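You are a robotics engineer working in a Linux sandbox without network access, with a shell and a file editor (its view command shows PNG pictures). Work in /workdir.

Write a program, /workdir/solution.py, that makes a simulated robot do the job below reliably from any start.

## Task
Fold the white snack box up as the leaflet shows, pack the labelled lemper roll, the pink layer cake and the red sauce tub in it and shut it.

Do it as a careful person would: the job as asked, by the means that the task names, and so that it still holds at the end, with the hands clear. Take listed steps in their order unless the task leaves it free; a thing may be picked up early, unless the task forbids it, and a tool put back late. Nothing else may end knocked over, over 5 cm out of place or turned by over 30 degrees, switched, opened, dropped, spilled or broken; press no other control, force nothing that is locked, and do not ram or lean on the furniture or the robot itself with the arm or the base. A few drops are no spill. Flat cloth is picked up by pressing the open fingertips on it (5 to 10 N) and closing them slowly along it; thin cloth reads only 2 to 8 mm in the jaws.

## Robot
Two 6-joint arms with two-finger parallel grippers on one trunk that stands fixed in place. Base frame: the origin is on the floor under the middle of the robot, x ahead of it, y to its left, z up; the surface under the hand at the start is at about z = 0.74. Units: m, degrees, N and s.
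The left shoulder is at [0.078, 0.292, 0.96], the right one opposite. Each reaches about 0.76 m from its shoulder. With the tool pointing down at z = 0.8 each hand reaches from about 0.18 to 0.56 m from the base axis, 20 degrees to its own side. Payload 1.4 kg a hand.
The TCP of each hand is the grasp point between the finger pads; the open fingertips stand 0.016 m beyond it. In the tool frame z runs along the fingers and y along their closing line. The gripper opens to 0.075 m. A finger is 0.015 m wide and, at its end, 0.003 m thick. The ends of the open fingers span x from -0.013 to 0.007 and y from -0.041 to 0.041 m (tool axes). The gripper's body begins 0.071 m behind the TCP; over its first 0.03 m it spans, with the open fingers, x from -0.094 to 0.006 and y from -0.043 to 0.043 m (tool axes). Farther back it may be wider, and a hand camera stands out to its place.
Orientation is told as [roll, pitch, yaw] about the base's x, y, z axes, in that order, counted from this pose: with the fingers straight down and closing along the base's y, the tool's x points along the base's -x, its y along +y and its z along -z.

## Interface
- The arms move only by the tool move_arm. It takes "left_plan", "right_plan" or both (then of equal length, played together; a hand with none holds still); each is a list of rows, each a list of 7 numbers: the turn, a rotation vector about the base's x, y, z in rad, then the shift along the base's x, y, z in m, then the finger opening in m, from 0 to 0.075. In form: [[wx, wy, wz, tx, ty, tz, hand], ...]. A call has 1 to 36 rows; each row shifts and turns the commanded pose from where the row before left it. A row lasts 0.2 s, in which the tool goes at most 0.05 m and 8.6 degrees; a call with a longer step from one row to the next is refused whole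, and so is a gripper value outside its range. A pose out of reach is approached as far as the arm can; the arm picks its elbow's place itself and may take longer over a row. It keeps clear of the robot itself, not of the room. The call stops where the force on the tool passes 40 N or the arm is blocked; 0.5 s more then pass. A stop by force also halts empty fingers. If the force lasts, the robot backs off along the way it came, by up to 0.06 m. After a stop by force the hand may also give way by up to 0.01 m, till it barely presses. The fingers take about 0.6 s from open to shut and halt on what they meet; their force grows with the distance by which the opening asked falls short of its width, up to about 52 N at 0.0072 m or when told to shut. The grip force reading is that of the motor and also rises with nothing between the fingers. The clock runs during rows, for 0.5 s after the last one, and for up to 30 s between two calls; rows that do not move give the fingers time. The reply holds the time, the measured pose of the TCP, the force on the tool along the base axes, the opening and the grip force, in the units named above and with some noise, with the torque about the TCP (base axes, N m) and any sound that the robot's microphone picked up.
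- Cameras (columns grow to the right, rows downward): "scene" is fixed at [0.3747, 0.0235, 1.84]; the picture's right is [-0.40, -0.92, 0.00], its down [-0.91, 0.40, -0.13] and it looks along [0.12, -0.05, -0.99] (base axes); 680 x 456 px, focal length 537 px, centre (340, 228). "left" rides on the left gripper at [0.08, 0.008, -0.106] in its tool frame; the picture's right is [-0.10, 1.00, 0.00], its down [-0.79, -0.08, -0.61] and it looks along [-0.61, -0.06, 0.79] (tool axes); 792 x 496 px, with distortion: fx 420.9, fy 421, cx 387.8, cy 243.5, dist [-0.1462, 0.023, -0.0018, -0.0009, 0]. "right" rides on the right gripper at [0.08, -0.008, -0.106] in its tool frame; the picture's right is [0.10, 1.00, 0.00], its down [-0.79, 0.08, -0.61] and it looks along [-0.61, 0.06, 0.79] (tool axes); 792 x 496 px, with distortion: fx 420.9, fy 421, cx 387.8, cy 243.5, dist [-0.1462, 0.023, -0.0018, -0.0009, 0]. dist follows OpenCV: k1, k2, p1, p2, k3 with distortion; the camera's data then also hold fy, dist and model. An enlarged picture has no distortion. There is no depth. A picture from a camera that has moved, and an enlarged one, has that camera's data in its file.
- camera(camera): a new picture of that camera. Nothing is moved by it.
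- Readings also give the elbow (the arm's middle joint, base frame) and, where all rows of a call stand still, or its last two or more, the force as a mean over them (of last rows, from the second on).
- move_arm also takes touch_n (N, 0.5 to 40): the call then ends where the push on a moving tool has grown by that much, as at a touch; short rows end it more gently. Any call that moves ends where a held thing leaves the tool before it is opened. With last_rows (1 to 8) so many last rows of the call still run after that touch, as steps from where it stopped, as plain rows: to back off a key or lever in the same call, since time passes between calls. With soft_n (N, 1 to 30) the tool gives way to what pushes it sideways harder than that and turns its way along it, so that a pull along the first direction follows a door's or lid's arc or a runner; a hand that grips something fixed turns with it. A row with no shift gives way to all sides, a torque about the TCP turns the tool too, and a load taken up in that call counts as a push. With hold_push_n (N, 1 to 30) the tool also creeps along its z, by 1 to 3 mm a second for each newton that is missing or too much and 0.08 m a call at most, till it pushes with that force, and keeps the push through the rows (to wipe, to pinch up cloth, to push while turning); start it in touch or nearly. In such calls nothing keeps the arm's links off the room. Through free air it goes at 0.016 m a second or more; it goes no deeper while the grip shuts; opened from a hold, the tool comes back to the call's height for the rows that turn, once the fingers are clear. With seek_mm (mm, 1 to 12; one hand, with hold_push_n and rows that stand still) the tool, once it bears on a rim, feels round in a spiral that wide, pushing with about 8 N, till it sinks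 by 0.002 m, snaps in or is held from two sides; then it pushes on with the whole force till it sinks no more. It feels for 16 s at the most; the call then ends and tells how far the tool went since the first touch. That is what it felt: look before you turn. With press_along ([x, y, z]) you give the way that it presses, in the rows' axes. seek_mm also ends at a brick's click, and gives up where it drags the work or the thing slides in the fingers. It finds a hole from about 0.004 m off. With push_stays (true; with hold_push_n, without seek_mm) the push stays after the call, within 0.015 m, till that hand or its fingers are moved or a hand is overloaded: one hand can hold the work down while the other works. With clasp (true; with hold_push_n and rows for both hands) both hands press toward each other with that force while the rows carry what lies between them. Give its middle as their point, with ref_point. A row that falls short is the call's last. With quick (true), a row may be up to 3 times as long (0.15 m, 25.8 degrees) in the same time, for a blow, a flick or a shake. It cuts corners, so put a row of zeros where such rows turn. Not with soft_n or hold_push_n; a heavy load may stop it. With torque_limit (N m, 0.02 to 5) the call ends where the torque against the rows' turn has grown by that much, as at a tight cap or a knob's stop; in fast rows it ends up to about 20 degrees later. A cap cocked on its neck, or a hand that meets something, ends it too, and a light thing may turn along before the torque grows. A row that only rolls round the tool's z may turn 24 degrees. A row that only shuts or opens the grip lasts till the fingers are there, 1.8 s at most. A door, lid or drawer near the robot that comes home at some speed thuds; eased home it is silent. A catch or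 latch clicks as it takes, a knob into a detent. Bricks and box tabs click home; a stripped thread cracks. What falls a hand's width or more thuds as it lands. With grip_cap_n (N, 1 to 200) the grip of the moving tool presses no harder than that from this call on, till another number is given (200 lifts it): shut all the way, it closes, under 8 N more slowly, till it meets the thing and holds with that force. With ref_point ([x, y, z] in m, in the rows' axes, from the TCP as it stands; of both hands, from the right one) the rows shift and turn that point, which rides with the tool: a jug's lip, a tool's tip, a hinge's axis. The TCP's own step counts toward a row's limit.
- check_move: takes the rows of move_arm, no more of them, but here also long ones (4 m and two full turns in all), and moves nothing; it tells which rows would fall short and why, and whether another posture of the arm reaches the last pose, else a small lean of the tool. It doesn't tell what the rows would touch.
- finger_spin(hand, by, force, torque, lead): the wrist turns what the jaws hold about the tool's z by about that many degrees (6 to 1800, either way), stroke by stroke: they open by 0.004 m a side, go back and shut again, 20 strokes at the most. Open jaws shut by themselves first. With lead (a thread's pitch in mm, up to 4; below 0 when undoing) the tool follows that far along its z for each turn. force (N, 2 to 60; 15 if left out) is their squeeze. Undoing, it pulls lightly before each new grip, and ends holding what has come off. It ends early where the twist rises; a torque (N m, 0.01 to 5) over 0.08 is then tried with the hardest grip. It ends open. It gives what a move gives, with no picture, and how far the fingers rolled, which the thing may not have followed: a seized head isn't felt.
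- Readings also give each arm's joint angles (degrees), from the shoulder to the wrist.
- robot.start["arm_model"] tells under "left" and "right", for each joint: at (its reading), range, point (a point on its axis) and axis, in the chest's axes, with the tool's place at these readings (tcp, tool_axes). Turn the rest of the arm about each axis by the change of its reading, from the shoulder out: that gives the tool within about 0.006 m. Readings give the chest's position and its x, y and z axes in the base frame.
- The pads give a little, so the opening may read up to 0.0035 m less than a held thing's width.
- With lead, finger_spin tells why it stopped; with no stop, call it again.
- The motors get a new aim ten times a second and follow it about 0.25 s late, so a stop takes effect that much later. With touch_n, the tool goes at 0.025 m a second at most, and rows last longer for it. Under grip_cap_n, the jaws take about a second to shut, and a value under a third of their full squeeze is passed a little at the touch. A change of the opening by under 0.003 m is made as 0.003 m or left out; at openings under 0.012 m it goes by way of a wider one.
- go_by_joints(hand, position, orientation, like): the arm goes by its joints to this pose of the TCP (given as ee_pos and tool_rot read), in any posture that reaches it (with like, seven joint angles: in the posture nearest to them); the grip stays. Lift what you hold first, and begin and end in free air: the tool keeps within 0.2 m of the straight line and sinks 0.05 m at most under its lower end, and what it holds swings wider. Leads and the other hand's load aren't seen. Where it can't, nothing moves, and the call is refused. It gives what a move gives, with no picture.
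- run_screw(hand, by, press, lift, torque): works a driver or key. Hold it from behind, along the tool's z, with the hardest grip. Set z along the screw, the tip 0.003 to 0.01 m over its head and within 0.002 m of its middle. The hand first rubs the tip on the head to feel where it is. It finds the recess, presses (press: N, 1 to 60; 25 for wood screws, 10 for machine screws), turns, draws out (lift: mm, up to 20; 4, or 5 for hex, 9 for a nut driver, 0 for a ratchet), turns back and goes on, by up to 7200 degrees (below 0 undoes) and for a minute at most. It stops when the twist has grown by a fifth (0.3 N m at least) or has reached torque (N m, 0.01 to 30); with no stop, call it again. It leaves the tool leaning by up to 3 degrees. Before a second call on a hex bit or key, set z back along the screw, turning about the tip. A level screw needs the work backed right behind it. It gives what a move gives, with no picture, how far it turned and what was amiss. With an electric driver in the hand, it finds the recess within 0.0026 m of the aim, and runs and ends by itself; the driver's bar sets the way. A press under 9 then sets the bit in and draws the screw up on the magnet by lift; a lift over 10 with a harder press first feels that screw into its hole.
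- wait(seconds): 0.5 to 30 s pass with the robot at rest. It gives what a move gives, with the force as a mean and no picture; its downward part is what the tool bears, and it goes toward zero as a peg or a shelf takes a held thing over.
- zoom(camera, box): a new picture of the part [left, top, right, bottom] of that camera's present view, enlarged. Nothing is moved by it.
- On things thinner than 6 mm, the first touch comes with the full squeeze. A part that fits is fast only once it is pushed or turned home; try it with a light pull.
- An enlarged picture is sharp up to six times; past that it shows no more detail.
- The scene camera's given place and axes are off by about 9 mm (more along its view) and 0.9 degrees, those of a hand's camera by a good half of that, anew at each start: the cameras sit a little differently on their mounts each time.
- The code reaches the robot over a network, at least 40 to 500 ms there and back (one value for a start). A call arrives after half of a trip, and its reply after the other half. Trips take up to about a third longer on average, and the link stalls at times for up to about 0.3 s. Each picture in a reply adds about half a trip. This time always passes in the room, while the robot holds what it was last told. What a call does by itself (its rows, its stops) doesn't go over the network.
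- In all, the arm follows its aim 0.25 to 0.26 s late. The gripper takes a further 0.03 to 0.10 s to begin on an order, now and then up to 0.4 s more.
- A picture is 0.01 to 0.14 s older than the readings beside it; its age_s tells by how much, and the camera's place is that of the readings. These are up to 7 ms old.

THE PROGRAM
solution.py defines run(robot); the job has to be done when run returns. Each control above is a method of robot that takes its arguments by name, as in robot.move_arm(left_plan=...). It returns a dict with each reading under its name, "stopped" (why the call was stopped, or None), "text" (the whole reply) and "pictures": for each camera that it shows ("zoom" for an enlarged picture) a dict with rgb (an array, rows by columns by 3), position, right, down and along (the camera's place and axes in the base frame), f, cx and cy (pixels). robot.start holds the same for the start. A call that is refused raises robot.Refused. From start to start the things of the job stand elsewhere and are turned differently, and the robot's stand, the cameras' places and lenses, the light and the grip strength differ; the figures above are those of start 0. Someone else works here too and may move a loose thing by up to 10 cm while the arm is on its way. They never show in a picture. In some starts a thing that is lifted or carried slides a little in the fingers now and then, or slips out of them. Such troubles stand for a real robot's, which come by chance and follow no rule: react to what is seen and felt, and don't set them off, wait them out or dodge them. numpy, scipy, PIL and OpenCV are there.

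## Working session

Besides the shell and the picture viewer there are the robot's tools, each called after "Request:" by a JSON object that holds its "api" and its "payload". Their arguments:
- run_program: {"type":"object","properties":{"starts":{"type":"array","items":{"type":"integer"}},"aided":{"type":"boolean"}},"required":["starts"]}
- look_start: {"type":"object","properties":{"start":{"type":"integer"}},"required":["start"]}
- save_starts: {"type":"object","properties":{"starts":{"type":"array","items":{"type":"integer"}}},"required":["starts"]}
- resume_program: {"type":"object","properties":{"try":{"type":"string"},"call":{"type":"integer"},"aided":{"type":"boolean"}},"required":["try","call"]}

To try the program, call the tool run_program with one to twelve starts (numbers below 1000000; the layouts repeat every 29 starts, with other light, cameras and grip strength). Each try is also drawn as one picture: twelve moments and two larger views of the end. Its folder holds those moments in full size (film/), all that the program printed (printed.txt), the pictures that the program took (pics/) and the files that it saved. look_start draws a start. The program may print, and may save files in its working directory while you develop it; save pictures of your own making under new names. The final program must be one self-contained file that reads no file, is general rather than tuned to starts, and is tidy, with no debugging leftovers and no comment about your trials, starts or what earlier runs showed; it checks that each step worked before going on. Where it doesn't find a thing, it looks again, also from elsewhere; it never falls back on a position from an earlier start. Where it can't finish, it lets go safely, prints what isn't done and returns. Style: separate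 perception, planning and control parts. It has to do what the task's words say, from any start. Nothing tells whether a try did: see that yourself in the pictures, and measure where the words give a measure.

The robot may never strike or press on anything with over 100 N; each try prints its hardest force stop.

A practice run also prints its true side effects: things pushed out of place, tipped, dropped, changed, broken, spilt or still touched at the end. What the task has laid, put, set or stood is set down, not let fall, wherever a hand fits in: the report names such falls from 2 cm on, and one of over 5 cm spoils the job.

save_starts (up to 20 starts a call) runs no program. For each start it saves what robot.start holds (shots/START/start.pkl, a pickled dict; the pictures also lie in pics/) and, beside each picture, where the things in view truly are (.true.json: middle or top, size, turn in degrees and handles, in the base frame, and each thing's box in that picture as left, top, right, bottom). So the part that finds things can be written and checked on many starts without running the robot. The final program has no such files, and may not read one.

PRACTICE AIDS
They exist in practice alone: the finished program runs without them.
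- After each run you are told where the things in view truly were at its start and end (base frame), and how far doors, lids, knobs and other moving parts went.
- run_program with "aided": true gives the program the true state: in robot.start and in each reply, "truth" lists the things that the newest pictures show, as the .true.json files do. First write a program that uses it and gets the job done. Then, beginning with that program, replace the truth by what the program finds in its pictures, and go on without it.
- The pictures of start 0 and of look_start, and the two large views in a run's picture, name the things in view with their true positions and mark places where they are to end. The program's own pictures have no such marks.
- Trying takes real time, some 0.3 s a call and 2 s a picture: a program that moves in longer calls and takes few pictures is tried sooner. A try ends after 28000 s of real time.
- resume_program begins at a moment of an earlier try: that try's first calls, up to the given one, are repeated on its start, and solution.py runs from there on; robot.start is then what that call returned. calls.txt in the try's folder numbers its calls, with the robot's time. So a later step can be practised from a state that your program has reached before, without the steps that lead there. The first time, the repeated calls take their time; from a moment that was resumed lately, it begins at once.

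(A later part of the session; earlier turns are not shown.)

```bash
cd /workdir; cat src/a_math.py src/b_model.py
```

```text
import re

import numpy as np
import cv2
from scipy.spatial import ConvexHull
from scipy.spatial.transform import Rotation

# ----------------------------------------------------------------------------
# Geometry
# ----------------------------------------------------------------------------
MM = 0.001
X, Y, Z = np.eye(3)
HANDS = ('left', 'right')
SIDE = {'left': 1.0, 'right': -1.0}
OTHER = {'left': 'right', 'right': 'left'}
TOOL_DOWN = np.diag([-1.0, 1.0, -1.0])


def vec(*v):
    return np.array(v, float)


def unit(v):
    v = np.asarray(v, float)
    return v / np.linalg.norm(v)


def sind(a):
    return np.sin(np.radians(a))


def cosd(a):
    return np.cos(np.radians(a))


def wrap(a, period=360.0):
    return (a + period / 2) % period - period / 2


def exp_rot(w):
    return cv2.Rodrigues(np.asarray(w, float))[0]


def log_rot(R):
    return Rotation.from_matrix(R).as_rotvec()


def turn(axis, degrees):
    return exp_rot(np.asarray(axis, float) * np.radians(degrees))


def rot_x(t):
    c, s = np.cos(t), np.sin(t)
    return np.array([[1.0, 0, 0], [0, c, -s], [0, s, c]])


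def rot_y(t):
    c, s = np.cos(t), np.sin(t)
    return np.array([[c, 0, s], [0, 1.0, 0], [-s, 0, c]])


def rot_z(t):
    c, s = np.cos(t), np.sin(t)
    return np.array([[c, -s, 0], [s, c, 0], [0, 0, 1.0]])


def from_rpy(rpy):
    return Rotation.from_euler('xyz', rpy, degrees=True).as_matrix() @ TOOL_DOWN


def to_rpy(R):
    return Rotation.from_matrix(R @ TOOL_DOWN).as_euler('xyz', degrees=True)


def tool_frame(z, x=None, y=None):
    """Tool axes with the fingers along z and the x or y axis as near as may be to the one given."""
    z = unit(z)
    if x is not None:
        x = unit(x - z * np.dot(x, z))
        return np.column_stack([x, np.cross(z, x), z])
    y = unit(y - z * np.dot(y, z))
    return np.column_stack([np.cross(y, z), y, z])


# ----------------------------------------------------------------------------
# The arms: yaw, shoulder, elbow, wrist pitch, wrist yaw, roll
# ----------------------------------------------------------------------------
UPPER_ARM, FOREARM, FOREARM_BEND, WRIST = 0.264, 0.25224, np.radians(13.76), 0.074
WRIST_TO_TCP = vec(0.0443, 0.0, 0.166)
JOINT_RANGE = np.radians([[-148, 173], [-88, 118], [22, 175], [-88, 88], [2, 178], [-118, 118]])
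JOINT_STIFFNESS = vec(80, 80, 80, 10, 10, 10)


def arm_links(hand, q):
    """TCP, tool axes, and a point on and the direction of each joint's axis."""
    s = SIDE[hand]
    p0 = vec(0.06, 0.3 * s, 0.96)
    R1 = rot_z(-s * q[0])
    p1 = p0 + 0.02 * R1[:, 0]
    p2 = p1 + UPPER_ARM * (R1 @ rot_y(q[1]))[:, 2]
    p3 = p2 + FOREARM * (R1 @ rot_y(q[1] + q[2] - FOREARM_BEND))[:, 2]
    R4 = R1 @ rot_y(q[1] + q[2] + q[3])
    p4 = p3 + WRIST * R4[:, 2]
    R5 = R4 @ rot_x(-s * (q[4] - np.pi / 2))
    R = R5 @ rot_z(-s * q[5])
    axes = np.array([-s * Z, R1[:, 1], R1[:, 1], R1[:, 1], -s * R4[:, 0], -s * R5[:, 2]])
    return p4 + R @ WRIST_TO_TCP, R, np.array([p0, p1, p2, p3, p4, p4]), axes


def forward(hand, q):
    return arm_links(hand, q)[:2]


def jacobian(hand, q):
    p, _, points, axes = arm_links(hand, q)
    return np.vstack([np.cross(axes, p - points).T, axes.T])


def inverse(hand, p, R):
    s = SIDE[hand]
    w = p - R @ WRIST_TO_TCP - vec(0.06, 0.3 * s, 0.96)
    yaw = np.arctan2(w[1], w[0])
    M = rot_z(-yaw) @ R
    swing = -np.arcsin(np.clip(M[1, 2], -1, 1))
    pitch = np.arctan2(M[0, 2], M[2, 2])
    if pitch < -1.0:
        pitch += 2 * np.pi
    N = rot_x(-swing) @ rot_y(-pitch) @ M
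    out = np.hypot(w[0], w[1]) - 0.02 - WRIST * np.sin(pitch)
    up = w[2] - WRIST * np.cos(pitch)
    c = (out ** 2 + up ** 2 - UPPER_ARM ** 2 - FOREARM ** 2) / (2 * UPPER_ARM * FOREARM)
    if abs(c) > 1:
        return None
    bend = np.arccos(c)
    shoulder = np.arctan2(out, up) - np.arctan2(FOREARM * np.sin(bend), UPPER_ARM + FOREARM * c)
    elbow = bend + FOREARM_BEND
    return vec(-s * yaw, shoulder, elbow, pitch - shoulder - elbow, np.pi / 2 - s * swing,
               -s * np.arctan2(N[1, 0], N[0, 0]))


def joint_margin(q):
    """Degrees left to the nearest joint limit; below zero out of reach."""
    if q is None:
        return -99.0
    return np.degrees(min((q - JOINT_RANGE[:, 0]).min(), (JOINT_RANGE[:, 1] - q).min()))


# ----------------------------------------------------------------------------
# The carton. Its frame: x to the right wall, y to the lid, z up from the table; lengths in mm.
# ----------------------------------------------------------------------------
TABLE = 0.74
HALF_CARD = 1.5


class Panel:
    """One face of the blank: its crease (a point and the direction away from it) and its cut edges."""

    def __init__(self, parent, crease, away, *cuts):
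        self.parent = parent
        self.crease = vec(*crease, HALF_CARD)
        self.away = vec(*away, 0)
        self.axis = np.cross(self.away, Z)
        self.cuts = [np.array(c, float) for c in cuts]
        corners = np.vstack(self.cuts).astype(np.float32)
        self.hull = cv2.convexHull(corners, clockwise=False)[:, 0].astype(float)

    def mirrored(self, sx, sy, parent):
        flip = vec(sx, sy)
        cuts = [(c * flip)[::int(sx * sy)] for c in self.cuts]
        return Panel(parent, self.crease[:2] * flip, self.away[:2] * flip, *cuts)


def arc(cx, cy, r, a0, a1, n):
    return [(cx + r * cosd(a), cy + r * sind(a)) for a in np.linspace(a0, a1, n)]


def carton_panels():
    """All panels, parents first. Cut edges run with the card on their left."""
    slots = [[(x - 2.6, y - 13.1), (x - 2.6, y + 13.1), (x + 2.6, y + 13.1), (x + 2.6, y - 13.1), (x - 2.6, y - 13.1)]
             for x in (-91.3, 91.3) for y in (-32.2, 32.2)]
    corners = [[(98.2 * sx, 61.5 * sy)] for sx in (-1, 1) for sy in (-1, 1)]
    P = {'base': Panel(None, (0, 0), (0, 1), *slots, *corners)}
    P['front'] = Panel('base', (0, -61.5), (0, -1), [(-95, -126), (-11, -126)], arc(0, -126, 11, 180, 0, 7),
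                       [(11, -126), (95, -126)], [(95, -61.5)], [(-95, -61.5)])
    P['back'] = Panel('base', (0, 61.5), (0, 1), [(95, 126.5), (87, 126.5)], [(-87, 126.5), (-95, 126.5)],
                      [(95, 61.5)], [(-95, 61.5)])
    P['lid'] = Panel('back', (0, 126.5), (0, 1), [(87, 126.5)], [(-87, 126.5)], [(87, 239.4), (87, 246), (82, 246)],
                     [(-82, 246), (-87, 246), (-87, 239.4)])
    P['flap'] = Panel('lid', (0, 246), (0, 1), [(82, 246)] + arc(60, 282.5, 22, 0, 90, 5)
                      + arc(-60, 282.5, 22, 90, 180, 5) + [(-82, 246)])
    ear = Panel(None, (95, 0), (1, 0), [(95, 64.8), (147.8, 64.8), (151.7, 68.8), (151.7, 108.3), (127, 122), (95, 124)])
    outer = Panel(None, (98.2, 0), (1, 0), [(98.2, -62.9), (163.3, -62.9), (163.3, -58.6)],
                  [(163.3, 58.6), (163.3, 62.9), (98.2, 62.9)])
    rim = Panel(None, (163.3, 0), (1, 0), [(163.3, -58.6), (170, -58.6)], [(170, 58.6), (163.3, 58.6)])
    tab = [(232, 20.3), (235, 22.3), (235, 42.3), (232, 44.5)]
    inner = Panel(None, (170, 0), (1, 0), [(170, -58.6), (232, -55.7)] + [(x, -y) for x, y in tab[::-1]] + tab
                  + [(232, 55.7), (170, 58.6)])
    wing = Panel(None, (87, 0), (1, 0), [(87, 129.2), (95.3, 130.6), (104.7, 134.6), (114.3, 141.6), (124, 151.7),
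                                         (133, 163.2), (142.3, 179.6), (142.3, 219.4), (87, 239.4)])
    for s in (1, -1):
        P['front ear', s] = ear.mirrored(s, -1, 'front')
        P['back ear', s] = ear.mirrored(s, 1, 'back')
        P['outer', s] = outer.mirrored(s, 1, 'base')
        P['rim', s] = rim.mirrored(s, 1, ('outer', s))
        P['inner', s] = inner.mirrored(s, 1, ('rim', s))
        P['wing', s] = wing.mirrored(s, 1, 'lid')
    return P


PANELS = carton_panels()
NAMES = list(PANELS)
CREASES = NAMES[1:]


def creases_above(name):
    return [] if name == 'base' else creases_above(PANELS[name].parent) + [name]


MOVED_BY = np.array([[c in creases_above(n) for c in CREASES] for n in NAMES], float)


class Carton:
    """Where the carton lies, how far each crease is bent (degrees) and which panel is flat on the table."""

    def __init__(self, centre, yaw, bends=None, flat='base'):
        self.centre = vec(centre[0], centre[1], TABLE)
        self.yaw, self.flat = yaw, flat
        self.bends = dict.fromkeys(CREASES, 0.0) if bends is None else dict(bends)

    def bent(self, bends):
        return Carton(self.centre, self.yaw, {**self.bends, **bends}, self.flat)

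    def lying_on(self, flat):
        return Carton(self.centre, self.yaw, self.bends, flat)

    @property
    def axes(self):
        return rot_z(np.radians(self.yaw))

    def at(self, x, y, z=0.0):
        return self.centre + self.axes @ vec(x, y, z) * MM

    def local(self, p):
        return (p - self.centre) @ self.axes / MM

    def frames(self):
        """For each panel (R, t): its point p of the flat blank (mm) is at R p MM + t."""
        F = {'base': (self.axes, self.centre)}
        for name in CREASES:
            panel = PANELS[name]
            R, t = F[panel.parent]
            fold = turn(panel.axis, self.bends[name])
            F[name] = (R @ fold, t + R @ (panel.crease - fold @ panel.crease) * MM)
        tip, origin = self.axes @ F[self.flat][0].T, F[self.flat][1]
        return {name: (tip @ R, self.centre + tip @ (t - origin)) for name, (R, t) in F.items()}

    def on(self, name, x, y, z=HALF_CARD):
        R, t = self.frames()[name]
        return R @ vec(x, y, z) * MM + t

    def normal(self, name):
        """The direction in which a panel's inner face looks."""
        return self.frames()[name][0][:, 2]


# ----------------------------------------------------------------------------
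# The robot's shape, as convex pieces given by their corners
# ----------------------------------------------------------------------------
def cuboid(xs, ys, zs):
    return np.array([(x, y, z) for x in xs for y in ys for z in zs], float)


def rod(a, b, radius):
    axis = unit(b - a)
    u = unit(np.cross(axis, X if abs(axis[0]) < 0.7 else Y))
    ring = np.array([cosd(t) * u + sind(t) * np.cross(axis, u) for t in range(0, 360, 45)]) * radius
    return np.vstack([a + ring, b + ring])


FINGER = [np.array([(5, 0, 16), (-8, 0, 15), (6, 3, 15), (-8, 3, 15), (11, 0, -58), (11, 22, -58), (-59, 0, -58), (-59, 16, -58)], float),
          np.array([(11, 0, -58), (11, 22, -58), (-59, 0, -58), (-59, 16, -58), (12, 0, -72), (12, 23, -72), (-90, 0, -72), (-90, 16, -72)], float)]
PALM = [cuboid((-94, 6), (-50, 50), (-95, -71)), rod(vec(-44, 0, -90), vec(-44, 0, -140), 34)]
CAMERA_MOUNT = [rod(vec(-20, 0, -125), vec(85, 0, -118), 7), cuboid((72, 106), (-24, 24), (-136, -102))]


def gripper_pieces(opening):
    """The gripper's pieces in the tool frame (m): fingers, palm, camera."""
    fingers = [(piece + vec(0, opening / MM / 2, 0)) * vec(1, s, 1) for piece in FINGER for s in (1, -1)]
    return [piece * MM for piece in fingers + PALM + CAMERA_MOUNT]


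def slider_piece(opening, hand):
    """The plate that carries one finger and reaches across the hand camera's view."""
    ends = (vec(-38, 24) + opening / MM / 2) * SIDE[hand]
    return cuboid((-20, 12), ends, (-80, -66)) * MM


def arm_pieces(hand, q):
    """Wrist motor, wrist, forearm and upper arm in the base frame."""
    _, _, joints, axes = arm_links(hand, q)
    motor = rod(joints[4] - 0.035 * SIDE[hand] * axes[4], joints[4] + 0.098 * SIDE[hand] * axes[4], 0.036)
    return [motor] + [rod(joints[i], joints[i + 1], 0.048) for i in (3, 2, 1)]


def robot_pieces(hand, q, opening):
    p, R = forward(hand, q)
    return [piece @ R.T + p for piece in gripper_pieces(opening)] + arm_pieces(hand, q)
```

```bash
cd /workdir; cat src/d_plan.py
```

```text
# ----------------------------------------------------------------------------
# Planning: poses, reach and clearance
# ----------------------------------------------------------------------------
OPEN = 0.075
TIP = vec(-1.5, 0, 16) * MM
PLATE = vec(12, 0, -66) * MM


class Aim:
    """A pose for a hand: the tool point `offset` lies at `point` and pushes with `force` and `moment`."""

    def __init__(self, point, axes, opening, offset=TIP, force=0 * Z, moment=0 * Z):
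        self.point, self.axes, self.opening = point, axes, opening
        self.offset, self.force, self.moment = offset, force, moment

    def but(self, **changes):
        return Aim(**{**vars(self), **changes})

    def shifted(self, shift):
        return self.but(point=self.point + shift)

    def turned(self, centre, axis, degrees):
        R = turn(axis, degrees)
        return self.but(point=centre + R @ (self.point - centre), axes=R @ self.axes)

    def relaxed(self):
        return self.but(force=0 * Z, moment=0 * Z)

    def withdrawn(self, distance):
        return self.relaxed().shifted(-distance * self.axes[:, 2])

    def towards(self, other, share):
        mixed = {k: v + share * (vars(other)[k] - v) for k, v in vars(self).items()}
        return Aim(**{**mixed, 'axes': exp_rot(share * log_rot(other.axes @ self.axes.T)) @ self.axes})

    def joints(self, hand):
        return inverse(hand, self.point - self.axes @ self.offset, self.axes)

    def torques(self, hand, q):
        return jacobian(hand, q).T @ np.r_[self.force, self.moment + np.cross(self.axes @ self.offset, self.force)]


def aim_of(hand, q, opening):
    p, R = forward(hand, q)
    return Aim(p + R @ TIP, R, opening)


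def pad(opening, side):
    """The end of one finger's pad in the tool frame; side is the sign of that finger's y."""
    return TIP + Y * side * opening / 2


def pointing(heading, lean):
    """The direction that is `lean` degrees from straight down toward a level heading."""
    return unit(heading) * sind(lean) - Z * cosd(lean)


def reach_margin(hand, aims):
    """The least joint margin over some aims and over the commands that their forces take."""
    margins = []
    for aim in aims:
        q = aim.joints(hand)
        margins += [joint_margin(q)] + ([] if q is None else [joint_margin(q + aim.torques(hand, q) / JOINT_STIFFNESS)])
    return min(margins)


def panel_samples(panel, spacing=9.0):
    rim = [a + (b - a) * t for a, b in zip(panel.hull, np.roll(panel.hull, -1, 0))
           for t in np.arange(0, 1, min(1, spacing / 2 / np.linalg.norm(b - a)))]
    low, high = panel.hull.min(0), panel.hull.max(0)
    grid = [(x, y) for x in np.arange(low[0], high[0], 2 * spacing) for y in np.arange(low[1], high[1], 2 * spacing)
            if cv2.pointPolygonTest(panel.hull.astype(np.float32), (x, y), False) > 0]
    flat = np.array(rim + grid)
    return np.column_stack([flat, np.full(len(flat), HALF_CARD)]) * MM


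PANEL_SAMPLES = {name: panel_samples(panel) for name, panel in PANELS.items()}


def carton_points(carton, without=()):
    return np.vstack([PANEL_SAMPLES[n] @ R.T + t for n, (R, t) in carton.frames().items() if n not in without])


def piece_points(pieces):
    """Corners of convex pieces and points on the lines between them."""
    return np.vstack([(c[:, None] * t + c[::3] * (1 - t)).reshape(-1, 3) for c in pieces for t in (0.2, 0.5, 0.8)] + pieces)


def gap(pieces, points, beyond=0.06):
    """How near convex pieces come to points; anything farther than `beyond` counts as that far."""
    least = beyond
    for corners in pieces:
        near = points[((points > corners.min(0) - least) & (points < corners.max(0) + least)).all(1)]
        if len(near):
            planes = ConvexHull(corners).equations
            least = min(least, (near @ planes[:, :3].T + planes[:, 3]).max(1).min())
    return least


def rest_aim(hand):
    return Aim(vec(0.27, 0.40 * SIDE[hand], 0.93), TOOL_DOWN, OPEN)


def room(hand, q, opening, obstacles):
    """How far an arm stays from the table and from some points."""
    pieces = robot_pieces(hand, q, opening)
    return min(gap(pieces, obstacles), np.vstack(pieces)[:, 2].min() - TABLE)


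def plan_travel(hand, start, goal, obstacles, wanted=0.02):
    """The aims of a way through free air: the first one that keeps clear, else the clearest."""
    def raised(aim, height):
        options = [aim.shifted(height * Z - back * unit((aim.point - vec(0.06, 0.3 * SIDE[hand], 0)) * vec(1, 1, 0)))
                   for back in (0, 0.04, 0.08, 0.12)]
        return [a for a in options if reach_margin(hand, [a]) > 3][:1]

    def clearance(way):
        joints = [aim.joints(hand) for aim in [start] + way]
        opening = max(start.opening, goal.opening)
        ends = [room(hand, q, opening, obstacles) for q in (joints[0], joints[-1])]
        least = wanted
        for a, b in zip(joints, joints[1:]):
            for share in np.linspace(0, 1, 2 + int(abs(b - a).max() / 0.12))[1:]:
                q = a + (b - a) * share
                allowed = [end + 0.03 * abs(q - e).max() - 0.003 for end, e in zip(ends, (joints[0], joints[-1]))]
                least = min(least, room(hand, q, opening, obstacles) + wanted - min(wanted, *allowed))
        return least

    start, goal = start.relaxed(), goal.relaxed()
    ways = [[]] + [raised(start, a) * (a > 0) + middle + raised(goal, b) * (b > 0)
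                   for middle in ([], [rest_aim(hand)])
                   for a, b in ((0, 0.06), (0.06, 0), (0.06, 0.06), (0, 0.14), (0.14, 0), (0.14, 0.14), (0.24, 0.24))]
    best = (-np.inf, [])
    for way in ways:
        best = max(best, (clearance(way + [goal]), way + [goal]), key=lambda pair: pair[0])
        if best[0] >= wanted:
            break
    return best[1]


# ----------------------------------------------------------------------------
# Planning: strokes that fold the card
# ----------------------------------------------------------------------------
def edge_finger(push, lean, camera, opening=0.03):
    """An aim, as yet without a place, for the end of the rear pad of a hand that leans toward `push`."""
    along = np.cross(push, Z)
    axes = tool_frame(pointing(push, lean), x=along * np.sign(along @ camera))
    return Aim(0 * Z, axes, opening, pad(opening, -np.sign(axes[:, 1] @ push)))


def plan_lift(carton, crease, spot, push, finger, squeeze, lift, degrees):
    """The fingertip bears on a cut edge with `squeeze` newtons and raises it by friction."""
    aims = []
    for t in degrees:
        R, origin = carton.bent({crease: t}).frames()[crease]
        force = R @ (squeeze * push + lift * min(t / 13, 1) * Z)
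        aims.append(finger.but(point=R @ vec(*spot, 0) * MM + origin, force=force))
    return aims


def plan_sweep(carton, crease, spot, finger, stations):
    """The pad, hooked under an edge, folds a crease; stations are (degrees, depth of the hook, force, its rise)."""
    aims = []
    for t, depth, force, rise in stations:
        R, origin = carton.bent({crease: t}).frames()[crease]
        away = R @ PANELS[crease].away
        inward = -carton.axes @ PANELS[crease].away
        down = finger.axes[:, 2] if finger.axes[:, 2] @ R[:, 2] < 0 else -away
        aims.append(finger.but(point=R @ vec(*spot, 0) * MM + origin + down * depth * MM,
                               force=force * (inward * cosd(rise) + Z * sind(rise))))
    return aims


def plan_counter(hold, aims, grip_of_table=0.15):
    """The holding hand's aims: it takes that part of the other hand's level force which the table doesn't."""
    out = []
    for aim in aims:
        level = aim.force * vec(1, 1, 0)
        size = np.linalg.norm(level) + 1e-9
        out.append(hold.but(force=hold.force - level * max(1 + grip_of_table * hold.force[2] / size, 0)))
    return out


def pinch(carton, name, x, y, slant, camera, opening=0.0, tilt=0.0):
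    """Fingertips on a panel's point (x, y), pointing at its crease, slanted in its plane and tilted out of it."""
    R, panel = carton.frames()[name][0], PANELS[name]
    side = X if panel.away[1] else Y
    along = R @ turn(panel.axis, tilt) @ (-panel.away * cosd(slant) - side * sind(slant))
    return Aim(carton.on(name, x, y), tool_frame(along, x=camera * (R @ side)), opening)


def wall_hold(carton, side, x=52):
    """The hand of one side has the front wall near that end, clear of the folded ear."""
    return pinch(carton, 'front', side * x, -94, side * 37, side)


def leaning(carton, side, inward, forward, roll=0.0):
    """Tool axes for a hand that comes from one side and from the front; unrolled, its camera is at the front."""
    along = carton.axes @ vec(-side * np.tan(np.radians(inward)), np.tan(np.radians(forward)), -1)
    return tool_frame(along, x=carton.axes @ vec(side * sind(roll), -cosd(roll), 0))


FINGER_RIBS = np.vstack([np.linspace(FINGER[0][i], FINGER[0][j], 38) for i, j in ((0, 4), (2, 5), (1, 6), (3, 7))]) * MM


def touch(carton, name, x, y, axes, force, opening=0.0, offset=TIP):
    """The finger that `offset` is on, or both, lie against a panel's outer face, the tip over its point (x, y), and push."""
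    R, t = carton.frames()[name]
    aim = Aim(carton.on(name, x, y, 0), axes, opening, offset, force * R[:, 2])
    ribs = np.vstack([(FINGER_RIBS + Y * opening / 2) * vec(1, s, 1) for s in (1, -1) if s * offset[1] >= 0])
    ribs = ((ribs - offset) @ axes.T + aim.point - t) @ R / MM
    hull = PANELS[name].hull.astype(np.float32)
    depth = max([0] + [z for u, v, z in ribs if cv2.pointPolygonTest(hull, (float(u), float(v)), False) >= 0])
    return aim.shifted(-depth * MM * R[:, 2])


def front_pad(carton, axes, opening):
    return pad(opening, -np.sign(axes[:, 1] @ carton.axes[:, 1]))


def with_run_out(aims, before, after, back):
    """A stroke with a way in, a second's rest at its end and a way out."""
    end = aims[-1].relaxed()
    return [aims[0].relaxed().shifted(before)] + aims + aims[-1:] * 5 + [end, end.shifted(after), end.shifted(after).withdrawn(back)]


def plan_front_ear(carton, side):
    """An ear springs back by almost half, so it is pushed round till it lies on its wall."""
    ear, back = ('front ear', side), carton.axes[:, 1]
    aims = [touch(carton.bent({ear: t}), ear, side * 127, -89.5, leaning(carton, side, 30, 15), 3.3)
            for t in (0, 30, 60, 90, 120, 150, 174)]
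    return with_run_out(aims, -0.012 * back, 0.01 * back, 0.08)


def plan_back_ear(carton, side):
    """The back wall is not held: it follows the finger forward and then backward."""
    ear, back = ('back ear', side), carton.axes[:, 1]
    stations = ((0, carton.bends['back'], 46, 28), (20, 85, 46, 30), (55, 88, 44, 34), (90, 85, 40, 40),
                (120, 78, 37, 40), (145, 70, 34, 41), (170, 62, 32, 42))
    aims = [touch(carton.bent({ear: t, 'back': wall}), ear, side * 133, 83.5, leaning(carton, side, inward, forward, -21), 2.8)
            for t, wall, inward, forward in stations]
    return with_run_out(aims, 0.008 * back, -0.01 * back, 0.08)


def plan_righting(carton, side):
    """A push from behind on the lid's wing sets the back wall upright."""
    aims = [touch(carton.bent({'back': t}), ('wing', side), side * 122, 178, leaning(carton, side, 55, 22, -20), force)
            for t, force in ((38, 0), (55, 0.4), (70, 0.7), (82, 1.0), (92, 1.5))]
    out = side * carton.axes[:, 0]
    return [aims[0].shifted(0.05 * out)] + aims + [aims[3].relaxed()] + [aims[2].relaxed().shifted(d * out) for d in (0.02, 0.05)]


def plan_side_wall(carton, side):
    """The leading finger, hooked under the free edge, raises the outer wall and lays the inner wall over level."""
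    stations = ((14, 0, 48, 8, 48, 0, 1.0, 0.8), (25, 0, 47, 10, 45, 0, 1.9, 1.2), (42, 0, 43, 15, 42, 0, 1.9, 0.6),
                (65, 0, 35, 22, 42, 0, 1.9, 0), (90, 0, 22, 28, 44, 0, 2.5, 0), (90, 30, 12, 31, 46, 0, 4.5, 0),
                (90, 60, 5, 31, 44, 0.036, 4.5, -0.5), (90, 88, 0, 31, 40, 0.072, 4.5, -1.2))
    aims, inner = [], ('inner', side)
    for outer, rim, inward, forward, reach, opening, push, drag in stations:
        bent, axes = carton.bent({('outer', side): outer, ('rim', side): rim, inner: 0}), leaning(carton, side, inward, forward)
        leading = pad(opening, -side * np.sign(axes[:, 1] @ carton.axes[:, 0]))
        aim = touch(bent, inner, side * (170 + reach), 5, axes, push, opening, leading)
        aims.append(aim.but(force=aim.force - drag * side * bent.frames()[inner][0][:, 0]))
    return aims


def plan_tuck(carton, side):
    """One finger takes the inner wall down while the other keeps the outer wall upright."""
    inward = -side * carton.axes[:, 0]
    stations = ((84, 5, 55, 31, 0.072, 4, 1.2), (75, 12, 45, 35, 0.056, 4, 1.2), (75, 22, 34, 40, 0.052, 2.5, 1.2),
                (75, 36, 25, 44, 0.05, 1.5, 1.2), (86, 38, 25, 44, 0.028, 0.5, 1.2), (93, 38, 25, 44, 0.016, 0, 0.8))
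    return [Aim(carton.at(side * x, y, z), leaning(carton, side, 0, lean), opening, force=push * inward - press * Z)
            for x, y, z, lean, opening, press, push in stations]


def side_hold(carton, side, opening, press):
    """The fingers are astride a side wall and the plate between them bears on its top."""
    return Aim(carton.at(side * 95, -29, 68), leaning(carton, side, 0, 44), opening, PLATE, -press * Z)


def plan_bracing(hold, aims):
    """The holding hand's aims: it takes most of the other hand's level force."""
    forces = [-0.8 * aim.force * vec(1, 1, 0) for aim in aims]
    return [hold.but(force=hold.force + f, moment=hold.moment + np.cross((aim.point - hold.point) * vec(1, 1, 0), f))
            for aim, f in zip(aims, forces)]


def plan_flap(carton, side):
    """The pinched flap is turned by a couple that leaves the lid's own crease unloaded; then the upper finger goes on."""
    aims, crease, couple = [], carton.on('lid', side * 45, 246), 0.28
    force = -couple / 0.1195 * carton.normal('lid')
    for t in (22, 40, 58, 76):
        aim = pinch(carton.bent({'flap': t}), 'flap', side * 45, 291, side * 45, side)
        aims.append(aim.but(force=force, moment=couple * carton.axes[:, 0] + np.cross(crease - aim.point, force)))
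    for t, opening, back, down in ((76, 0.0, 1.3, 6.0), (78, 0.012, 1.3, 6.2), (86, 0.05, 1.4, 6.4), (100, 0.05, 2.2, 6.2),
                                   (112, 0.05, 3.0, 5.6)):
        upper = pad(opening, np.sign(aim.axes[2, 1]))
        aims.append(Aim(carton.bent({'flap': t, 'lid': 6}).on('flap', side * 45, 291, 0), aim.axes, opening, upper,
                        carton.axes @ vec(0, back, -down)))
    return aims


def plan_wing(carton, side):
    """The front finger takes the wing round, low down, where that hardly bends the lid; then wing and lid are squeezed."""
    wing, axes = ('wing', side), leaning(carton, side, 52, 0, -90)
    aims = [touch(carton.bent({wing: t}), wing, side * 124, 171, axes, 4.8, opening, front_pad(carton, axes, opening))
            for t, opening in ((0, 0.064), (30, 0.064), (60, 0.064), (90, 0.064), (115, 0.06), (138, 0.04))]
    leave = [aims[5].relaxed(), aims[4].relaxed(), aims[3].withdrawn(0.01), aims[3].withdrawn(0.06)]
    shut = Aim(carton.on('lid', side * 52, 171, 3), axes, 0.0)
    return [aims[0].relaxed().shifted(0.012 * carton.axes[:, 1])] + aims + [shut] * 8 + leave


FORK = 0.037


def plan_fork_entry(carton, side):
    """The front fingertip takes the flap down while the other comes to lie behind the lid."""
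    axes, aims = leaning(carton, side, 45, 0, 90), []
    for t, opening, back, down in ((carton.bends['flap'], 0.06, -0.2, 0.5), (92, 0.054, 0.2, 2.4), (112, 0.044, 1.2, 3.6)):
        corner = front_pad(carton, axes, opening) + 6.5 * MM * X
        aims.append(Aim(carton.bent({'flap': t}).on('flap', side * 25, 286, 0), axes, opening, corner, carton.axes @ vec(0, back, -down)))
    return [aims[0].relaxed().shifted(0.02 * Z + 0.005 * carton.axes[:, 1])] + aims + [lid_fork(carton, side, carton.bends['lid'])]


def lid_fork(carton, side, angle):
    """The fingertips are astride the flap's crease, and press so steeply that the table's friction holds the box."""
    bent = carton.bent({'lid': angle, 'flap': np.interp(angle, (20, 62), (127, 117))})
    axes = leaning(carton, side, np.interp(angle, (10, 60), (45, 32)), np.interp(angle, (5, 60), (0, 22)), 90)
    across = -np.sign(axes[:, 1] @ carton.axes[:, 1]) * axes[:, 1] * FORK / 2
    faces = np.array([bent.normal('lid'), bent.normal('flap'), carton.axes[:, 0]])
    touched = [bent.on('lid', 0, 246, 0) + across, bent.on('flap', 0, 246, 0) - across, carton.at(side * 25, 0)]
    middle = np.linalg.solve(faces, (faces * touched).sum(1))
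    push = carton.axes @ pointing(-Y, np.interp(angle, (0, 12, 65), (0, 10, 4)))
    lever = np.cross(middle - bent.on('lid', 0, 126.5), push) @ carton.axes[:, 0]
    force = np.interp(angle - carton.bends['lid'], (0, 12), (4.0, 0.28 / max(lever, 0.05)))
    return Aim(middle, axes, FORK, vec(5, 0, 16) * MM, force * push)


def plan_shutting(carton, side, start):
    """The front finger lets the flap go and passes over the front wall; the rear one presses the lid home."""
    aims = []
    for t, forward, opening, press in ((start + 3, 6, 0.05, 3.0), (max(start + 6, 82), 2, 0.064, 3.5), (91, 2, 0.064, 8)):
        axes = leaning(carton, side, 32, forward, 90)
        rear = (front_pad(carton, axes, opening) + 6.5 * MM * X) * vec(1, -1, 1)
        aims.append(Aim(carton.bent({'lid': t}).on('lid', side * 25, 210, 0), axes, opening, rear, -press * Z))
    return aims
```

```bash
cd /workdir; cat src/e_control.py src/f_senses.py src/g_job.py
```

```text
# ----------------------------------------------------------------------------
# Control
# ----------------------------------------------------------------------------
class Setback(Exception):
    """A step that didn't go as planned; it may be tried again."""


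class Stopped(Setback):
    """The robot ended a move early."""


class Arms:
    """Moves the soft arms: a force is made by commanding a pose beyond the one that the hand is to have."""

    def __init__(self, robot, estimate):
        self.robot, self.estimate, self.reading = robot, estimate, robot.start
        self.command, self.aim, self.clicks = {}, {}, 0
        for hand in HANDS:
            self.anchor(hand, self.reading[hand + '_opening'])

    def joints(self, hand):
        return inverse(hand, np.array(self.reading[hand + '_ee_pos']), from_rpy(self.reading[hand + '_tool_rot']))

    def opening(self, hand):
        return self.reading[hand + '_opening']

    def anchor(self, hand, opening):
        """Takes the pose of a hand that touches nothing as its command."""
        q = self.joints(hand)
        self.command[hand] = q
        self.aim[hand] = aim_of(hand, q + self.estimate.joint_error(hand, q), opening)

    def spring_torques(self, hand):
        return JOINT_STIFFNESS * (self.command[hand] - self.joints(hand))

    def actual(self, hand):
        """The present aim with the place, axes and force that the hand truly has."""
        q, aim, torques = self.joints(hand), self.aim[hand], self.spring_torques(hand)
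        p, R, joints, axes = arm_links(hand, q + self.estimate.joint_error(hand, q) - JOINT_GIVE * torques)
        point = p + R @ aim.offset
        trust = vec(1, 1, 1, 4, 4, 4)
        force = np.linalg.lstsq(np.cross(axes, point - joints) * trust[:, None], torques * trust, rcond=None)[0]
        return aim.but(point=point, axes=R, force=force)

    def command_for(self, hand, aim):
        q = aim.joints(hand)
        if q is not None:
            q = q - self.estimate.joint_error(hand, q) + aim.torques(hand, q) * (1 / JOINT_STIFFNESS + JOINT_GIVE)
        if joint_margin(q) < 0:
            raise Setback('a pose is out of reach of the %s hand' % hand)
        return q

    def follow(self, paths, pace=0.012, **options):
        """Leads hands through their lists of aims in step, by at most `pace` metres of command a row."""
        count = max(len(path) for path in paths.values())
        stations = {hand: [self.aim[hand]] + path + path[-1:] * (count - len(path)) for hand, path in paths.items()}
        steps = {hand: [] for hand in paths}
        for i in range(count):
            ends = {hand: (steps[hand][-1][1] if steps[hand] else self.command[hand],
                           self.command_for(hand, stations[hand][i + 1])) for hand in paths}
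            rows = max(self.rows_between(hand, *ends[hand], pace) for hand in paths)
            for hand in paths:
                a, b = stations[hand][i:i + 2]
                slack = ends[hand][0] - self.command_for(hand, a)
                for share in np.linspace(0, 1, rows + 1)[1:]:
                    aim = a.towards(b, share)
                    steps[hand].append((aim, self.command_for(hand, aim) + slack * (1 - share)))
        self.play(steps, **options)

    def swing(self, paths, pace=0.04):
        """Takes hands through their lists of aims in free air, straight by the joints."""
        count = max(len(path) for path in paths.values())
        steps = {hand: [(self.aim[hand], self.command[hand])] for hand in paths}
        for i in range(count):
            aims = {hand: path[min(i, len(path) - 1)] for hand, path in paths.items()}
            ends = {hand: (steps[hand][-1][1], self.command_for(hand, aims[hand])) for hand in paths}
            rows = max(self.rows_between(hand, *ends[hand], pace) for hand in paths)
            for hand, (a, b) in ends.items():
                steps[hand] += [(aims[hand], a + (b - a) * share) for share in np.linspace(0, 1, rows + 1)[1:]]
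        self.play({hand: way[1:] for hand, way in steps.items()})

    @staticmethod
    def rows_between(hand, a, b, pace):
        poses = [forward(hand, a + (b - a) * share) for share in np.linspace(0, 1, 7)]
        shift = max(np.linalg.norm(v[0] - u[0]) for u, v in zip(poses, poses[1:]))
        twist = max(np.linalg.norm(log_rot(v[1] @ u[1].T)) for u, v in zip(poses, poses[1:]))
        return int(np.ceil(6 * max(shift / pace, np.degrees(twist) / min(7.0, 500 * pace), 0.01)))

    def play(self, steps, **options):
        """Sends lists of (aim, commanded joints) to the robot, a row each."""
        done, lapses = 0, 0
        while done < max(map(len, steps.values())):
            plans = {}
            for hand, way in steps.items():
                way = way[done:done + 36]
                poses = [forward(hand, q) for q in [self.command[hand]] + [q for _, q in way]]
                plans[hand + '_plan'] = [[float(v) for v in (*log_rot(b[1] @ a[1].T), *(b[0] - a[0]), aim.opening)]
                                         for a, b, (aim, _) in zip(poses, poses[1:], way)]
                self.aim[hand], self.command[hand] = way[-1]
            self.reading = self.robot.move_arm(**plans, **options)
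            self.clicks += self.reading['text'].count('click')
            stop = self.reading['stopped']
            if stop:
                self.command.update({hand: self.joints(hand) for hand in steps})
                if 'left the tool' not in stop or lapses > 5:
                    raise Stopped(stop)
                row = done + int(re.search(r'row (\d+)', stop).group(1)) - 1
                steps, done, lapses = self.rejoined(steps, row), 0, lapses + 1
            elif 'out of reach' in self.reading['text']:
                raise Setback('a pose was out of reach')
            else:
                done += 36

    def rejoined(self, steps, row):
        """The steps from a row on, after rows that lead there from the present commands."""
        count = max(self.rows_between(hand, self.command[hand], way[row][1], 0.02) for hand, way in steps.items())
        return {hand: [(way[row][0], self.command[hand] + (way[row][1] - self.command[hand]) * k / count)
                       for k in range(1, count)] + way[row:] for hand, way in steps.items()}

    def settle(self, hand):
        """Takes out the error that the joints' friction leaves in free air."""
        error = self.command_for(hand, self.aim[hand]) - self.joints(hand)
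        self.play({hand: [(self.aim[hand], self.command[hand] + 0.8 * error)]})


# ----------------------------------------------------------------------------
# Looking
# ----------------------------------------------------------------------------
NEAR_SEARCH = WIDE_SEARCH[1:]


class Eyes:
    """Takes pictures and feeds them to the estimate."""

    def __init__(self, robot, arms):
        self.robot, self.arms, self.estimate = robot, arms, arms.estimate
        self.scene = self.wrap(robot.start['pictures']['scene'], 'scene')

    def wrap(self, picture, camera):
        view = View(picture, camera, {h: self.arms.joints(h) for h in HANDS}, {h: self.arms.opening(h) for h in HANDS})
        self.estimate.aim_view(view)
        return view

    def view(self, camera):
        return self.wrap(self.robot.camera(camera=camera)['pictures'][camera], camera)

    def close_up(self, points):
        """An enlarged picture from the scene camera that takes in the points."""
        self.estimate.aim_view(self.scene)
        pixels, size = self.scene.project(points)[0], self.scene.size
        half = size * np.clip(((np.ptp(pixels, axis=0) + 24) / size).max(), 0.17, 1.0) / 2
        middle = np.clip((pixels.min(0) + pixels.max(0)) / 2, half, size - half)
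        box = [int(v) for v in (*(middle - half), *(middle + half))]
        return self.wrap(self.robot.zoom(camera='scene', box=box)['pictures']['zoom'], 'scene')

    def refine(self, view, search=NEAR_SEARCH, least=0.55):
        fit = self.estimate.fit_carton(view, self.estimate.robot_cover(view), self.estimate.x, search)
        if fit and fit.score > least:
            self.estimate.accept(fit)
            return fit
        return None

    def measure_bend(self, view, crease, low, high):
        """Finds a crease's angle within a range; None where the view doesn't show it."""
        angles = np.arange(low, high + 0.1, 1.0)
        evidence = self.estimate.scan_bend(view, self.estimate.robot_cover(view), crease, angles)
        if evidence.max() < 2:
            return None
        self.estimate.expect_bend(crease, angles[evidence.argmax()], 3)
        self.refine(view, least=0.45)
        return self.estimate.carton().bends[crease]


# ----------------------------------------------------------------------------
# The job
# ----------------------------------------------------------------------------
HAND_AT = {-1: 'left', 1: 'right'}


class Job:
    def __init__(self, robot):
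        self.robot, self.estimate = robot, Estimate()
        self.arms = Arms(robot, self.estimate)
        self.eyes = Eyes(robot, self.arms)

    @property
    def carton(self):
        return self.estimate.carton()

    def travel(self, hand, goal):
        arms, other = self.arms, OTHER[hand]
        obstacles = np.vstack([carton_points(self.carton),
                               piece_points(robot_pieces(other, arms.joints(other), arms.opening(other)))])
        arms.swing({hand: plan_travel(hand, arms.aim[hand], goal, obstacles)})

    def wait(self, seconds):
        self.arms.reading = self.robot.wait(seconds=seconds)

    def hold_down(self, hand, hold, back=0.03):
        self.travel(hand, hold.withdrawn(back))
        self.arms.follow({hand: [hold.relaxed(), hold]})

    def let_up(self, hand, back=0.03):
        aim = self.arms.aim[hand]
        self.arms.follow({hand: [aim.relaxed(), aim.withdrawn(back)]}, pace=0.02)

    def stroke(self, hand, aims, hold, pace=0.012):
        self.arms.follow({hand: aims, OTHER[hand]: plan_counter(hold, aims)}, pace=pace)

    def feel_for_edge(self, hand, edge, push):
        """Sets the fingertip down beside an edge that lies on the table and slides it up against it."""
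        self.arms.follow({hand: [edge.shifted(-0.006 * push).but(force=-2.5 * Z), edge.but(force=5 * push - 2.3 * Z)]},
                         pace=0.007)

    def note(self, text):
        pass

    def take(self, hand, grip, opening, back, force=25):
        """Comes in along the fingers and shuts them on card."""
        self.travel(hand, grip.but(opening=opening).withdrawn(back))
        self.arms.follow({hand: [grip.relaxed().but(opening=opening)]}, pace=0.02)
        self.arms.follow({hand: [grip.relaxed(), grip]}, grip_cap_n=force)

    def let_go(self, hand, opening, back):
        aim = self.arms.aim[hand].relaxed()
        self.arms.follow({hand: [aim] + [aim.but(opening=opening)] * 3 + [aim.but(opening=opening).withdrawn(back)]}, pace=0.02)

    def work(self, hand, aims, **options):
        """One hand goes through its aims while the other holds the box against it."""
        holder = OTHER[hand]
        hold = self.arms.aim[holder]
        self.arms.follow({hand: aims + aims[-1:], holder: plan_bracing(hold, aims) + [hold]}, **options)

    def fold_ear(self, ear, side):
        hand, carton = HAND_AT[side], self.carton
        if ear == 'front ear':
            aims = plan_front_ear(carton, side)
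            self.travel(hand, aims[0].withdrawn(0.06))
        else:
            aims = plan_back_ear(carton, side)
            self.travel(hand, aims[0].shifted(0.05 * side * carton.axes[:, 0] + 0.01 * Z))
            self.estimate.expect_bend('back', 57, 5)
        self.work(hand, aims)
        self.estimate.expect_bend((ear, side), 93, 5)
        self.note(ear)

    def right_back_wall(self, side):
        hand, aims = HAND_AT[side], plan_righting(self.carton, side)
        self.travel(hand, aims[0])
        self.arms.follow({hand: aims[1:]}, pace=0.015)
        self.estimate.expect_bend('back', 80, 3)
        return self.eyes.measure_bend(self.eyes.close_up(carton_points(self.carton)), 'back', 60, 95) or 80

    def roll_side_wall(self, side, pivot):
        """The holder tips the box about a line `pivot` mm to its side, so that a finger gets under the free edge."""
        hand, holder, arms, carton = HAND_AT[side], HAND_AT[-side], self.arms, self.carton
        aims, hold, out = plan_side_wall(carton, side), arms.aim[holder], side * carton.axes[:, 0]
        under = aims[0].relaxed()
        self.travel(hand, under.shifted(0.035 * out + 0.01 * Z))
        arms.follow({holder: [hold.relaxed(), hold.relaxed().turned(carton.at(-pivot * side, 0), carton.axes[:, 1], -6 * side)]})
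        self.note('tilted')
        arms.follow({hand: [under.shifted(0.03 * out), under]})
        arms.follow({hand: aims[:1], holder: [hold.relaxed(), hold]})
        self.work(hand, aims[1:])
        self.note('laid over')
        arms.follow({hand: plan_tuck(carton, side)})
        self.note('tucked')
        heard = arms.clicks
        for force in (25, 35, 50):
            arms.follow({hand: [arms.aim[hand].relaxed().but(opening=0.0)] * 3}, grip_cap_n=force)
            if arms.opening(hand) < 0.0115:
                break
        self.note('shut %d' % force)
        arms.follow({hand: [side_hold(carton, side, 0.0, 0)]}, grip_cap_n=25)
        for attempt in range(4):
            arms.follow({hand: [side_hold(carton, side, 0.0, 16)] * 3})
            self.note('squeeze')
            arms.follow({hand: [side_hold(carton, side, 0.013, press) for press in (16, 28, 28)]})
            self.note('press')
            if arms.clicks >= heard + 2:
                break
        arms.follow({hand: [side_hold(carton, side, 0.013, 8), side_hold(carton, side, 0.0, 8)]}, grip_cap_n=20)
        for crease in ('outer', 'rim', 'inner', 'front ear', 'back ear'):
            self.estimate.expect_bend((crease, side), 90, 1)
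        for wall in ('front', 'back'):
            self.estimate.expect_bend(wall, 88, 2)
        return arms.clicks - heard

    def fold_flap(self, side):
        hand, aims = HAND_AT[side], plan_flap(self.carton, side)
        self.take(hand, aims[0].relaxed(), 0.06, 0.04, 35)
        self.work(hand, aims[:4])
        self.note('flap turned')
        self.work(hand, aims[4:7])
        self.note('opened')
        self.work(hand, aims[7:])
        self.note('flap pushed')
        self.work(hand, [aims[-3].relaxed(), aims[-3].relaxed().shifted(0.012 * Z).withdrawn(0.06)])
        self.estimate.expect_bend('flap', 64, 5)
        self.note('flap')

    def fold_wing(self, side):
        hand, aims = HAND_AT[side], plan_wing(self.carton, side)
        self.travel(hand, aims[0].withdrawn(0.04))
        self.work(hand, aims[:7])
        self.note('wing pushed')
        self.work(hand, aims[7:-4], grip_cap_n=20)
        self.wait(1.5)
        self.note('wing squeezed')
        self.work(hand, aims[-4:])
        self.estimate.expect_bend(('wing', side), 100, 5)
        self.note('wing')

    def shut_lid(self, side):
        hand, arms, carton = HAND_AT[side], self.arms, self.carton
        aims = plan_fork_entry(carton, side)
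        self.travel(hand, aims[0])
        self.work(hand, aims[1:])
        self.note('astride')
        self.let_go(OTHER[hand], 0.02, 0.11)
        self.note('alone')
        for angle in (6, 14, 26, 40, 54):
            arms.follow({hand: [lid_fork(carton, side, angle)]})
            self.note('lid %d' % angle)
        for _ in range(6):
            now = arms.actual(hand)
            spare = (now.point[2] - abs(now.axes[2, 1]) * FORK / 2 - TABLE) / MM - 77
            if spare < 3:
                break
            angle += np.clip(spare / 2, 2, 8)
            arms.follow({hand: [lid_fork(carton, side, angle)]})
            self.note('lid %d' % angle)
        aims = plan_shutting(carton, side, 70)
        for aim in aims:
            arms.follow({hand: [aim]})
            self.note('shutting')
        self.wait(7)
        arms.follow({hand: [aims[-1].relaxed(), aims[-1].relaxed().shifted(0.08 * Z)]})
```

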